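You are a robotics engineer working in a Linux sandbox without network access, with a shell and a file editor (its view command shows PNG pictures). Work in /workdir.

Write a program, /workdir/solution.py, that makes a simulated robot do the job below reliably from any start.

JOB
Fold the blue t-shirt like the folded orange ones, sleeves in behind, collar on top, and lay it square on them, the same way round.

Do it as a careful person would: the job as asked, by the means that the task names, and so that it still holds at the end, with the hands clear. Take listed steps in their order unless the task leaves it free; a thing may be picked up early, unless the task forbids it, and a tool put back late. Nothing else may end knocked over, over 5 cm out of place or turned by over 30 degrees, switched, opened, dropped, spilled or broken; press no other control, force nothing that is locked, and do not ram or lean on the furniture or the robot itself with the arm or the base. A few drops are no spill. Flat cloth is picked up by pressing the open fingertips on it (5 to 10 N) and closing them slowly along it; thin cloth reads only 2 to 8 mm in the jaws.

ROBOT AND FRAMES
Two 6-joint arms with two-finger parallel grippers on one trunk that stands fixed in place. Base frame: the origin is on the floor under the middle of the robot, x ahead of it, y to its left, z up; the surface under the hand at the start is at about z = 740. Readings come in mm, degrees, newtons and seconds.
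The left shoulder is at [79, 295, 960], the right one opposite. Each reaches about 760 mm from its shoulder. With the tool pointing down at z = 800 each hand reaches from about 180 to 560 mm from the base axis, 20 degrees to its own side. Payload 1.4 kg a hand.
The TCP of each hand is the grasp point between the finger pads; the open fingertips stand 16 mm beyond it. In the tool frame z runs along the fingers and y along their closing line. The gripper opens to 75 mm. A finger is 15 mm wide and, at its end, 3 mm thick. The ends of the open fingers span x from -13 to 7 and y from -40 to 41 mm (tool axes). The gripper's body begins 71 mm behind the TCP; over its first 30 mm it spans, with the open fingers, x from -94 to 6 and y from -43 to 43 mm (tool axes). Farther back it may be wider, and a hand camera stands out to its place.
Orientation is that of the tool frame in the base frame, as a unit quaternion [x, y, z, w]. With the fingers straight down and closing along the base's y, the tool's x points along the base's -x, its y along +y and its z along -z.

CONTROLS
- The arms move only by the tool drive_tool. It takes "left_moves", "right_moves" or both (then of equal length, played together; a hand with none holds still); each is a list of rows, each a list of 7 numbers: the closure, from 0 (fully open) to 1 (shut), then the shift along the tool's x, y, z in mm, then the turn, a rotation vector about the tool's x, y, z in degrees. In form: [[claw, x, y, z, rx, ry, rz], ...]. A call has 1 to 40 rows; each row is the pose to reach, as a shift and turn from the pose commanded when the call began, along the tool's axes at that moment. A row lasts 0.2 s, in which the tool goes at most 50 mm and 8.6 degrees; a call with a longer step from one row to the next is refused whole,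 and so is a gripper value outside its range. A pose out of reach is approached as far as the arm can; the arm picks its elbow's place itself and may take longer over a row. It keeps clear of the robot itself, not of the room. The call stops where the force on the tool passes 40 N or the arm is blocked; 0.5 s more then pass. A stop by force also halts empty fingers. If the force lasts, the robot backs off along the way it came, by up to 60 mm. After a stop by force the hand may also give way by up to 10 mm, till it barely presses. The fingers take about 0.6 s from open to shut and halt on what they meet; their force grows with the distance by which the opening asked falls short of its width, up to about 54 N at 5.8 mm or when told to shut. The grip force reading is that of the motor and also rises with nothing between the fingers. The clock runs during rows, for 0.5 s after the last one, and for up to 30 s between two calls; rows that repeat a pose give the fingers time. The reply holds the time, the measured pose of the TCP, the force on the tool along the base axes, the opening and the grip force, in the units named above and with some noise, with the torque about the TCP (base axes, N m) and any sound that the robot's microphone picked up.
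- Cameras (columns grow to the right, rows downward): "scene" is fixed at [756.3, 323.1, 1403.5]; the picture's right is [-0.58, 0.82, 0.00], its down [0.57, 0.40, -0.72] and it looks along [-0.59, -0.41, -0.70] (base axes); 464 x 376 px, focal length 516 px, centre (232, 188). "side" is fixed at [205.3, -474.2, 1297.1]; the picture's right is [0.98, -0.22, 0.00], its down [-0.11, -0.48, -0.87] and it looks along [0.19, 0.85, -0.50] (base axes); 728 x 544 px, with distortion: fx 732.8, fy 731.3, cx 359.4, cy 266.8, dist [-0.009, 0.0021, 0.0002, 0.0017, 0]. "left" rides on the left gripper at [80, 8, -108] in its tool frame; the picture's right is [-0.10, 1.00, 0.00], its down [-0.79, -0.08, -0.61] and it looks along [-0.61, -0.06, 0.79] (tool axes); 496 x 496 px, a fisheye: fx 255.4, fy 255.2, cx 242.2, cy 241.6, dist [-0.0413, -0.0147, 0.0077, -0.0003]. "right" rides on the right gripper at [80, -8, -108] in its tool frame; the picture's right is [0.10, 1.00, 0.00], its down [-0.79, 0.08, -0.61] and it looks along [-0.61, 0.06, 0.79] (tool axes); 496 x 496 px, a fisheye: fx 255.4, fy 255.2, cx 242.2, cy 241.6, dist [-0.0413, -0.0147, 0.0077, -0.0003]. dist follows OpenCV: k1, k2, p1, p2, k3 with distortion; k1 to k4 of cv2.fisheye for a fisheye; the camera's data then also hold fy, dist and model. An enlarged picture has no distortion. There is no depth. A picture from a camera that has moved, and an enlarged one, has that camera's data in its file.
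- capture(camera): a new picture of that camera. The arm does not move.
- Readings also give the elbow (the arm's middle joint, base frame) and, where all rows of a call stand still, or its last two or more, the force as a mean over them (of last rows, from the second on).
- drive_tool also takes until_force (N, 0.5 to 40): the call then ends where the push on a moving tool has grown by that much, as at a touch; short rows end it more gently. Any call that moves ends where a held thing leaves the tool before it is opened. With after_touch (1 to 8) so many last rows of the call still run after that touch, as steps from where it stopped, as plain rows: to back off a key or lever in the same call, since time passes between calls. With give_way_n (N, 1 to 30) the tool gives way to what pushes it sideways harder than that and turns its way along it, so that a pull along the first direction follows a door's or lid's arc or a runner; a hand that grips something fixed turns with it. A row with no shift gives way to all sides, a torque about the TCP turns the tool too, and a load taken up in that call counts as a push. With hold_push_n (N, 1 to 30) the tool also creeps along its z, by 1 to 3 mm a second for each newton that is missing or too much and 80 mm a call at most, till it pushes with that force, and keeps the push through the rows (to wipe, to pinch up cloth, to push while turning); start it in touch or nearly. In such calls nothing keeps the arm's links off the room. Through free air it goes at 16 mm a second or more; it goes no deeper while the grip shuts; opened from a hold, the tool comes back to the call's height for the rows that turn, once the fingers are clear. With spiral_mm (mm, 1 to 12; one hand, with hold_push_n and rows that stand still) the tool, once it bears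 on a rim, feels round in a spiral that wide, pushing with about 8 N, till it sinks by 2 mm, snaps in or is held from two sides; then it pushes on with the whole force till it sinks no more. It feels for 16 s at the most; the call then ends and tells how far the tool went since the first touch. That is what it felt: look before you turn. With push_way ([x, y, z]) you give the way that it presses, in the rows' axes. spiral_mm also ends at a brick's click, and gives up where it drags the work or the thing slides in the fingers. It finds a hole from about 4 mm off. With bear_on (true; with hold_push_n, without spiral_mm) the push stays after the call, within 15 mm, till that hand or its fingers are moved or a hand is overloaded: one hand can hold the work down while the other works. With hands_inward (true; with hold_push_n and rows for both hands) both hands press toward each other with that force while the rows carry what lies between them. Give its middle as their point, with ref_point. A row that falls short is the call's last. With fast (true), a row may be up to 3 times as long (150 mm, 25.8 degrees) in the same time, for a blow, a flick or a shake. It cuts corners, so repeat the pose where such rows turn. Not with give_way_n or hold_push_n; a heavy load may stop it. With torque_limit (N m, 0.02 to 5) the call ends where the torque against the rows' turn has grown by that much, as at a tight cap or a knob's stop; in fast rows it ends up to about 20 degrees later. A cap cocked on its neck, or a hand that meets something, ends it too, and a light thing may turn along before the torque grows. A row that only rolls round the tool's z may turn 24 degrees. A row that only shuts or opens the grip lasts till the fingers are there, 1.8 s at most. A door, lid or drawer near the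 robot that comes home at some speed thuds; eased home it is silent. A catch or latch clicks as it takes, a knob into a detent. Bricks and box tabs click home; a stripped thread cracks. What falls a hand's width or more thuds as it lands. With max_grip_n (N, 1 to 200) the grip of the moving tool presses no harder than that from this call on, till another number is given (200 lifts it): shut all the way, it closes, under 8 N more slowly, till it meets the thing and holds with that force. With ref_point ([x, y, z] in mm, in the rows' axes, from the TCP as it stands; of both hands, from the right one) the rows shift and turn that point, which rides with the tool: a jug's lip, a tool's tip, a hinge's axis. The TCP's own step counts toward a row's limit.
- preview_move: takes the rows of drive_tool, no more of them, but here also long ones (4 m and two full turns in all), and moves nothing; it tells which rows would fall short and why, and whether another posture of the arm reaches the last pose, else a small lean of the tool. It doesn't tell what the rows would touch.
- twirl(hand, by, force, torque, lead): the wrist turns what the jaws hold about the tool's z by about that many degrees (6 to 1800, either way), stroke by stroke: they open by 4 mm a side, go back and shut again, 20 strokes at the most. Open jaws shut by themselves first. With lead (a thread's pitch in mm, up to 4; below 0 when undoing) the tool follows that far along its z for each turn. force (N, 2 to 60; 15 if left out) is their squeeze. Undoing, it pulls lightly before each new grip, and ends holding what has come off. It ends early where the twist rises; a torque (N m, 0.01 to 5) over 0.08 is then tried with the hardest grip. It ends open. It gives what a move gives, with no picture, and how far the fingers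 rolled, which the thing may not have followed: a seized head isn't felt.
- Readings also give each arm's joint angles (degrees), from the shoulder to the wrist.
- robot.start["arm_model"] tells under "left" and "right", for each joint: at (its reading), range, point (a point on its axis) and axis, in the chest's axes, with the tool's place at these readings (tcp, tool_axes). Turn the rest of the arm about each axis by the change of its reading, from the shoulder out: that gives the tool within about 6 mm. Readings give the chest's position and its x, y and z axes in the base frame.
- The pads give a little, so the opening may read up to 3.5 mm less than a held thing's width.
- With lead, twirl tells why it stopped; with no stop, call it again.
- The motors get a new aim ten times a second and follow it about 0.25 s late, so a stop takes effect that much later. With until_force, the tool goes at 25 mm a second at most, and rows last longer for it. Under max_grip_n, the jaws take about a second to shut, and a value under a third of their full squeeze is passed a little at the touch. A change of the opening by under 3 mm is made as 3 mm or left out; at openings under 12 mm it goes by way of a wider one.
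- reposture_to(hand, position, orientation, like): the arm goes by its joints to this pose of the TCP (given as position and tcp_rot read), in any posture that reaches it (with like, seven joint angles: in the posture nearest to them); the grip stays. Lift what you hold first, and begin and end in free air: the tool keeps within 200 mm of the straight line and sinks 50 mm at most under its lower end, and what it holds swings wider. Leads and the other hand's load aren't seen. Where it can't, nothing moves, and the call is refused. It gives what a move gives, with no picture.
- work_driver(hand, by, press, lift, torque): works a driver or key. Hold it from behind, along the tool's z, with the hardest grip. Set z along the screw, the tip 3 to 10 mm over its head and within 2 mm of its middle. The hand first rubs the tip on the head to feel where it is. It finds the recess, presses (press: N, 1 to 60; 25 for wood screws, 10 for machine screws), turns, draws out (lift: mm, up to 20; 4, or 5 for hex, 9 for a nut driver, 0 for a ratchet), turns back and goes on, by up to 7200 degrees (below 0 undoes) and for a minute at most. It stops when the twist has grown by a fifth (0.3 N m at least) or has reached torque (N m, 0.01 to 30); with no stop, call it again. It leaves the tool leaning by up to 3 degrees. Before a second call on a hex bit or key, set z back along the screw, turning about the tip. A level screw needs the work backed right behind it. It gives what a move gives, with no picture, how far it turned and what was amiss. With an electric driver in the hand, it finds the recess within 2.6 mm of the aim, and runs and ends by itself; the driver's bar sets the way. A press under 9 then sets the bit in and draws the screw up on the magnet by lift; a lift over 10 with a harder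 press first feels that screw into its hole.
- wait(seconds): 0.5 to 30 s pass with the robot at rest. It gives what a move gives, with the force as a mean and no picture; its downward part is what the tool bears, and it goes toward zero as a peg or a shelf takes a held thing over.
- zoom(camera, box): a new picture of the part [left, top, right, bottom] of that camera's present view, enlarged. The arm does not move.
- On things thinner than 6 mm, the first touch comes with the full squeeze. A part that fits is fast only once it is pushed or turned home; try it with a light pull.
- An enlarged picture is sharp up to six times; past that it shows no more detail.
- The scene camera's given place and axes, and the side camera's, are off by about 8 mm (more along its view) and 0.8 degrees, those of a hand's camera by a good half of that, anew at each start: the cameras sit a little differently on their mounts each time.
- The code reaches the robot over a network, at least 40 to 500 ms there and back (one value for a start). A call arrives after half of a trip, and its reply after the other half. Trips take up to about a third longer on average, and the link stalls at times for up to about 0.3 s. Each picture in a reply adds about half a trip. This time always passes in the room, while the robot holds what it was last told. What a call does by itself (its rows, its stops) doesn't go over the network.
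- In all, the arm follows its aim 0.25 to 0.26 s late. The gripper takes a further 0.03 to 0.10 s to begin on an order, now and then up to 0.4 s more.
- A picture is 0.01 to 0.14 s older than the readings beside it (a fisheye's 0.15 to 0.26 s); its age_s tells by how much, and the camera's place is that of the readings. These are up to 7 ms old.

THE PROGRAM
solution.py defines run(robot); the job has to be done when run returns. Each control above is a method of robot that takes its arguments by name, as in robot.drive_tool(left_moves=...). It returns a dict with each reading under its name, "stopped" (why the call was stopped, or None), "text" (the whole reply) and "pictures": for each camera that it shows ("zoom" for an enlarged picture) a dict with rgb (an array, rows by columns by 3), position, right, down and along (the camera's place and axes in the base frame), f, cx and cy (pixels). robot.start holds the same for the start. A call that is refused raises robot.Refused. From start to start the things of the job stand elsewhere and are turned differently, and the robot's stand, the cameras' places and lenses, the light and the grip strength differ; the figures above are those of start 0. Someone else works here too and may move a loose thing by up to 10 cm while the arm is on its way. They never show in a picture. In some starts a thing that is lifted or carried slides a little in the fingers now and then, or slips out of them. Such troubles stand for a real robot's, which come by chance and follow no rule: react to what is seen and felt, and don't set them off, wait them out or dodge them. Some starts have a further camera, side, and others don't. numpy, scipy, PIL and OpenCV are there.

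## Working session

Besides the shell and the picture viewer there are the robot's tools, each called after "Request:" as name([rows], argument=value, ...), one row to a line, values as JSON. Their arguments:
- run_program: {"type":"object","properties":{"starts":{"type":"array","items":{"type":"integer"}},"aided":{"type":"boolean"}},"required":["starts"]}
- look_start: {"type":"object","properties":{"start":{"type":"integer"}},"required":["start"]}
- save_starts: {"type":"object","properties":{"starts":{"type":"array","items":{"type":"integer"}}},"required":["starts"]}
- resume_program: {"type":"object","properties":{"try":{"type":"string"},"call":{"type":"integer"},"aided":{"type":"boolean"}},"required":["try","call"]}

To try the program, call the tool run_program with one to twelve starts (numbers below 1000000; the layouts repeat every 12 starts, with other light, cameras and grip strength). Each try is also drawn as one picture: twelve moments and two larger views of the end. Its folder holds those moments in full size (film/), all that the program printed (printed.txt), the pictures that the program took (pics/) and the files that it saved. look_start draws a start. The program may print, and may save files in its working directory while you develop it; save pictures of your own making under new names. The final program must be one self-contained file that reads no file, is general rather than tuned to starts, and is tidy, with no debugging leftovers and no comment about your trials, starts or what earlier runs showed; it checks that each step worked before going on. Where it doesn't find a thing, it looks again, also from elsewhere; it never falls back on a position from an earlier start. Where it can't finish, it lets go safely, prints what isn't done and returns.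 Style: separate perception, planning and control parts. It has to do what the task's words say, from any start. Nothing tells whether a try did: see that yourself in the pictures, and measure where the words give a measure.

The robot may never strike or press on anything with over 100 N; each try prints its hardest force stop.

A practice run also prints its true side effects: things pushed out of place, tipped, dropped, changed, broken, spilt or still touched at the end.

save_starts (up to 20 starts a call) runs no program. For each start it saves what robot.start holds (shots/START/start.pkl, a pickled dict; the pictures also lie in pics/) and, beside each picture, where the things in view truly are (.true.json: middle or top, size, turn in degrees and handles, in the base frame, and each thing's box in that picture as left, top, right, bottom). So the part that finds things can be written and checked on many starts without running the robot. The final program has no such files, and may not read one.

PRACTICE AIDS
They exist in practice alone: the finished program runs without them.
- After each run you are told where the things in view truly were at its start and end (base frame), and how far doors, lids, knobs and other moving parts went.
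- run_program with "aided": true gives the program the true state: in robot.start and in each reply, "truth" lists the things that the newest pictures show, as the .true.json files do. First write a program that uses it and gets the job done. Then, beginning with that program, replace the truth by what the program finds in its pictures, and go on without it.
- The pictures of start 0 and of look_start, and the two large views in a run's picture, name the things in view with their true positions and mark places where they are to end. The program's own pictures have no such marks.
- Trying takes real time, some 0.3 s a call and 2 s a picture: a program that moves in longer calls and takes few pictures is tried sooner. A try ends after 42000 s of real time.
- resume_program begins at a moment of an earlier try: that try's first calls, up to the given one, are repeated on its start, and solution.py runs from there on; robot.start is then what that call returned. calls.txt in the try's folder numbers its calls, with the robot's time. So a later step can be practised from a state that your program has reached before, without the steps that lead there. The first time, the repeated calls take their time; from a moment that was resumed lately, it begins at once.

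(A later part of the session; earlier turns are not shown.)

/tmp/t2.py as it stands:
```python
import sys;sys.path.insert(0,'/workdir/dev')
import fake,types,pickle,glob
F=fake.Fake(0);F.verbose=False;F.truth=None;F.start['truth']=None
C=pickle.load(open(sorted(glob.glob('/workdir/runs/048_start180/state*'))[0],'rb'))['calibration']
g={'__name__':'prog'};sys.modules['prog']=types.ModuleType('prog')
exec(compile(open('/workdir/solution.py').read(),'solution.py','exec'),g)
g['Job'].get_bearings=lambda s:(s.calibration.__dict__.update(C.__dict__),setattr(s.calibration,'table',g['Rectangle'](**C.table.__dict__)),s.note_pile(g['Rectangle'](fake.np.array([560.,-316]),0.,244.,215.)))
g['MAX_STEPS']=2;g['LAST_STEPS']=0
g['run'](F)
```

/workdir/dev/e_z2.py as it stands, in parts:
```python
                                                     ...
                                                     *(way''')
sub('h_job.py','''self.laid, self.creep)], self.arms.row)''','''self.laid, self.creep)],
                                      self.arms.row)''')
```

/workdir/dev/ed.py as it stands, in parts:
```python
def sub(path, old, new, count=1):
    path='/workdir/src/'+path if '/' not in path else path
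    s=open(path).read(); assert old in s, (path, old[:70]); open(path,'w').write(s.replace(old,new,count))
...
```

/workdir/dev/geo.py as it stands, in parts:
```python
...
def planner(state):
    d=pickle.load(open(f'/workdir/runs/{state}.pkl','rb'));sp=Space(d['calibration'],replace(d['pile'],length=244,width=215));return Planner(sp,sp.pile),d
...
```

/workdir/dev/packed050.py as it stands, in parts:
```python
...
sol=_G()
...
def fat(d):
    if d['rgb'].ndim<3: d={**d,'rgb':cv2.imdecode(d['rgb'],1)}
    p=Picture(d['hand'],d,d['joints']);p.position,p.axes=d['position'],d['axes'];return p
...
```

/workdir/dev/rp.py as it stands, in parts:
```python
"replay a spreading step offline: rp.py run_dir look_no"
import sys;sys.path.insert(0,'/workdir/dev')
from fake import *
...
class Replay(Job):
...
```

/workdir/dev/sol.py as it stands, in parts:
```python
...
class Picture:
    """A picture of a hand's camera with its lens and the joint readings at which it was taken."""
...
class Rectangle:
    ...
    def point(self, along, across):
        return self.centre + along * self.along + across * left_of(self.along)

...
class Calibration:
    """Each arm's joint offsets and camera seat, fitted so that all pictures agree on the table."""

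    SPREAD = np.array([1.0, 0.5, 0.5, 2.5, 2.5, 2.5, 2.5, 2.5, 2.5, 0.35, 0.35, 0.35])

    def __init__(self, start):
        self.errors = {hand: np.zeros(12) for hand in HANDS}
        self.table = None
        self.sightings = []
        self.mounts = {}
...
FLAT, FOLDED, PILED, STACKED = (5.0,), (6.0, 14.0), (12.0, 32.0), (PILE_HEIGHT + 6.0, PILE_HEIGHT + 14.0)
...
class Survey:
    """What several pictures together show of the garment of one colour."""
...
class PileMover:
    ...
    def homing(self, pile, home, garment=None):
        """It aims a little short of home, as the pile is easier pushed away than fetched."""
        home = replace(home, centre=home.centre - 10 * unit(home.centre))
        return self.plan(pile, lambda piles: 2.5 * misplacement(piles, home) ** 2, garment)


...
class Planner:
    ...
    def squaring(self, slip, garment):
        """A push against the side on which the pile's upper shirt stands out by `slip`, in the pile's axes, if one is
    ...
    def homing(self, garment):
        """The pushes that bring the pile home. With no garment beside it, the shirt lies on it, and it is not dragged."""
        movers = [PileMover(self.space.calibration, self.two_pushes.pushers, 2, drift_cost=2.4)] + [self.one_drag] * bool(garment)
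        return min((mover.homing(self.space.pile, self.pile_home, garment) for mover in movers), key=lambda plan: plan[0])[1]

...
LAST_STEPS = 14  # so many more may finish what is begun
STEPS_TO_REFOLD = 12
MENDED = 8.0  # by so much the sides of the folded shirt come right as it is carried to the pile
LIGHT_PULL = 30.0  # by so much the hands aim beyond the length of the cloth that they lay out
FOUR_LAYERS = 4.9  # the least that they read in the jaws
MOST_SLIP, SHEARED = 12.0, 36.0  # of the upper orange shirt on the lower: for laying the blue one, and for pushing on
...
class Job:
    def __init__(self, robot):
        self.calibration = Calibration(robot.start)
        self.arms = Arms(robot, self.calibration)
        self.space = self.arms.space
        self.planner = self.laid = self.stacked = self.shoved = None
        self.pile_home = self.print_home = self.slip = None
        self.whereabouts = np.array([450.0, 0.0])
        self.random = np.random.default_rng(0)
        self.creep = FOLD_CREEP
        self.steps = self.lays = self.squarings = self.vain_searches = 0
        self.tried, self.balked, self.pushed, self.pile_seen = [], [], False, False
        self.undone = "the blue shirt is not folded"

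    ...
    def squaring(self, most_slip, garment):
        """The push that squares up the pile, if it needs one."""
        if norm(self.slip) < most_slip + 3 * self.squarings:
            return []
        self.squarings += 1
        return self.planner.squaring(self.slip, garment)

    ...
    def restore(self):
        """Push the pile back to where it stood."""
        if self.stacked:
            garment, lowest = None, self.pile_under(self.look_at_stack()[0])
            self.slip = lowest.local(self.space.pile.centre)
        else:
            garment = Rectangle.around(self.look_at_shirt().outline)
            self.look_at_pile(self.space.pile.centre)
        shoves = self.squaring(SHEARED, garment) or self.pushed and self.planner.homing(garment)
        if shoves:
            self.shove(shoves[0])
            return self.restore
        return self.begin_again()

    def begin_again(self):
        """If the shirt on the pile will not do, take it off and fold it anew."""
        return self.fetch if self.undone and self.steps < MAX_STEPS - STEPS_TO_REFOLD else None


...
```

```bash
cd /workdir/dev; cat > e_z3.py <<'E'
from ed import *
sub('h_job.py','''STEPS_TO_REFOLD = 12
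''','''STEPS_TO_REFOLD = 12
MOST_NUDGES = 3  # pushes in a row for a pile that is already near its place
''')
sub('h_job.py','self.squarings = self.vain_searches = 0','self.squarings = self.nudges = self.vain_searches = 0')
sub('h_job.py','''        shoves = self.squaring(SHEARED, garment) or self.pushed and self.planner.homing(garment)
''','''        self.nudges = 0 if self.pile_astray else self.nudges + 1
        shoves = self.squaring(SHEARED, garment) or self.pushed and self.nudges <= MOST_NUDGES and self.planner.homing(garment)
''')
sub('h_job.py','''fold it anew."""
''','''fold it anew."""
        self.nudges = 0
''')
E
python3 e_z3.py; python3 build.py; diff sol052.py sol.py; cat > /tmp/t4.py <<'E'
import sys;sys.path.insert(0,'/workdir/dev')
from rp import *
import sol052
J=Replay('050_start232',90);pile=J.L['pile'];S=sol.Survey([fat(p) for p in J.L['pictures']],J.L['table'],Picture.blue,STACKED)
J.look_at_shirt=lambda h=None:S;J.survey=lambda *a:S;J.pushed=True;J.undone=None
for name,off,fn in(('old near',36,sol052.Job.restore),('new near',36,sol.Job.restore),('new far',90,sol.Job.restore)):
    J.space.pile=pile;J.stacked=None;J.nudges=0;J.pile_home=replace(pile,centre=pile.point(0,-off));N=[];J.shove=N.append
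    for k in range(5):
        nxt=fn(J)
        if nxt is None: break
    print(name,'astray',J.pile_astray,'pushes',len(N),'ended',nxt is None,flush=True)
E
cd /tmp; timeout 240 python3 /tmp/t4.py 2>&1 | tail -8
```

```text
2427a2428
> MOST_NUDGES = 3  # pushes in a row for a pile that is already near its place
2445c2446
<         self.steps = self.lays = self.squarings = self.vain_searches = 0
---
>         self.steps = self.lays = self.squarings = self.nudges = self.vain_searches = 0
2806c2807,2808
<         shoves = self.squaring(SHEARED, garment) or self.pushed and self.planner.homing(garment)
---
>         self.nudges = 0 if self.pile_astray else self.nudges + 1
>         shoves = self.squaring(SHEARED, garment) or self.pushed and self.nudges <= MOST_NUDGES and self.planner.homing(garment)
2813a2816
>         self.nudges = 0
       ~~~~^^^^^^^^^^^
  File "/workdir/dev/sol.py", line 35, in norm
    return np.linalg.norm(v, axis=-1)
           ~~~~~~~~~~~~~~^^^^^^^^^^^^
    s = (x.conj() * x).real
         ~~~~~~^^
TypeError: loop of ufunc does not support argument 0 of type NoneType which has no callable conjugate method
```

```bash
cd /tmp; sed -i 's/N=\[\];J.shove=N.append/N=[];J.shove=N.append;J.look_at_stack()/' t4.py; timeout 280 python3 /tmp/t4.py 2>&1 | tail -8
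```

```text
   frame c[134, -603] a-68.3 L254 W220
   box c[132, -598] a-68.3 L243 W220 ragged 12 -15
   frame c[134, -603] a-68.3 L254 W220
   box c[132, -598] a-68.3 L243 W220 ragged 12 -15
   frame c[134, -603] a-68.3 L254 W220
   box c[132, -598] a-68.3 L243 W220 ragged 12 -15
   frame c[134, -603] a-68.3 L254 W220
new far astray True pushes 5 ended False
```

```bash
cd /tmp; timeout 280 python3 /tmp/t4.py 2>&1 | grep -v "frame\|box c"
```

```text
old near astray False pushes 5 ended False
new near astray False pushes 3 ended True
new far astray True pushes 5 ended False
```

```bash
cd /workdir; cp dev/sol.py solution.py; diff dev/sol052.py solution.py | grep -c '^>'; grep -c -i "# DEV\|open(\|pickle\|truth" solution.py; cd /tmp/x_start0 && timeout 200 python3 /tmp/t2.py 2>&1 | tail -3
```

```text
5
0
spread: the shirt is out of reach
Not done: the blue shirt is not folded.
```

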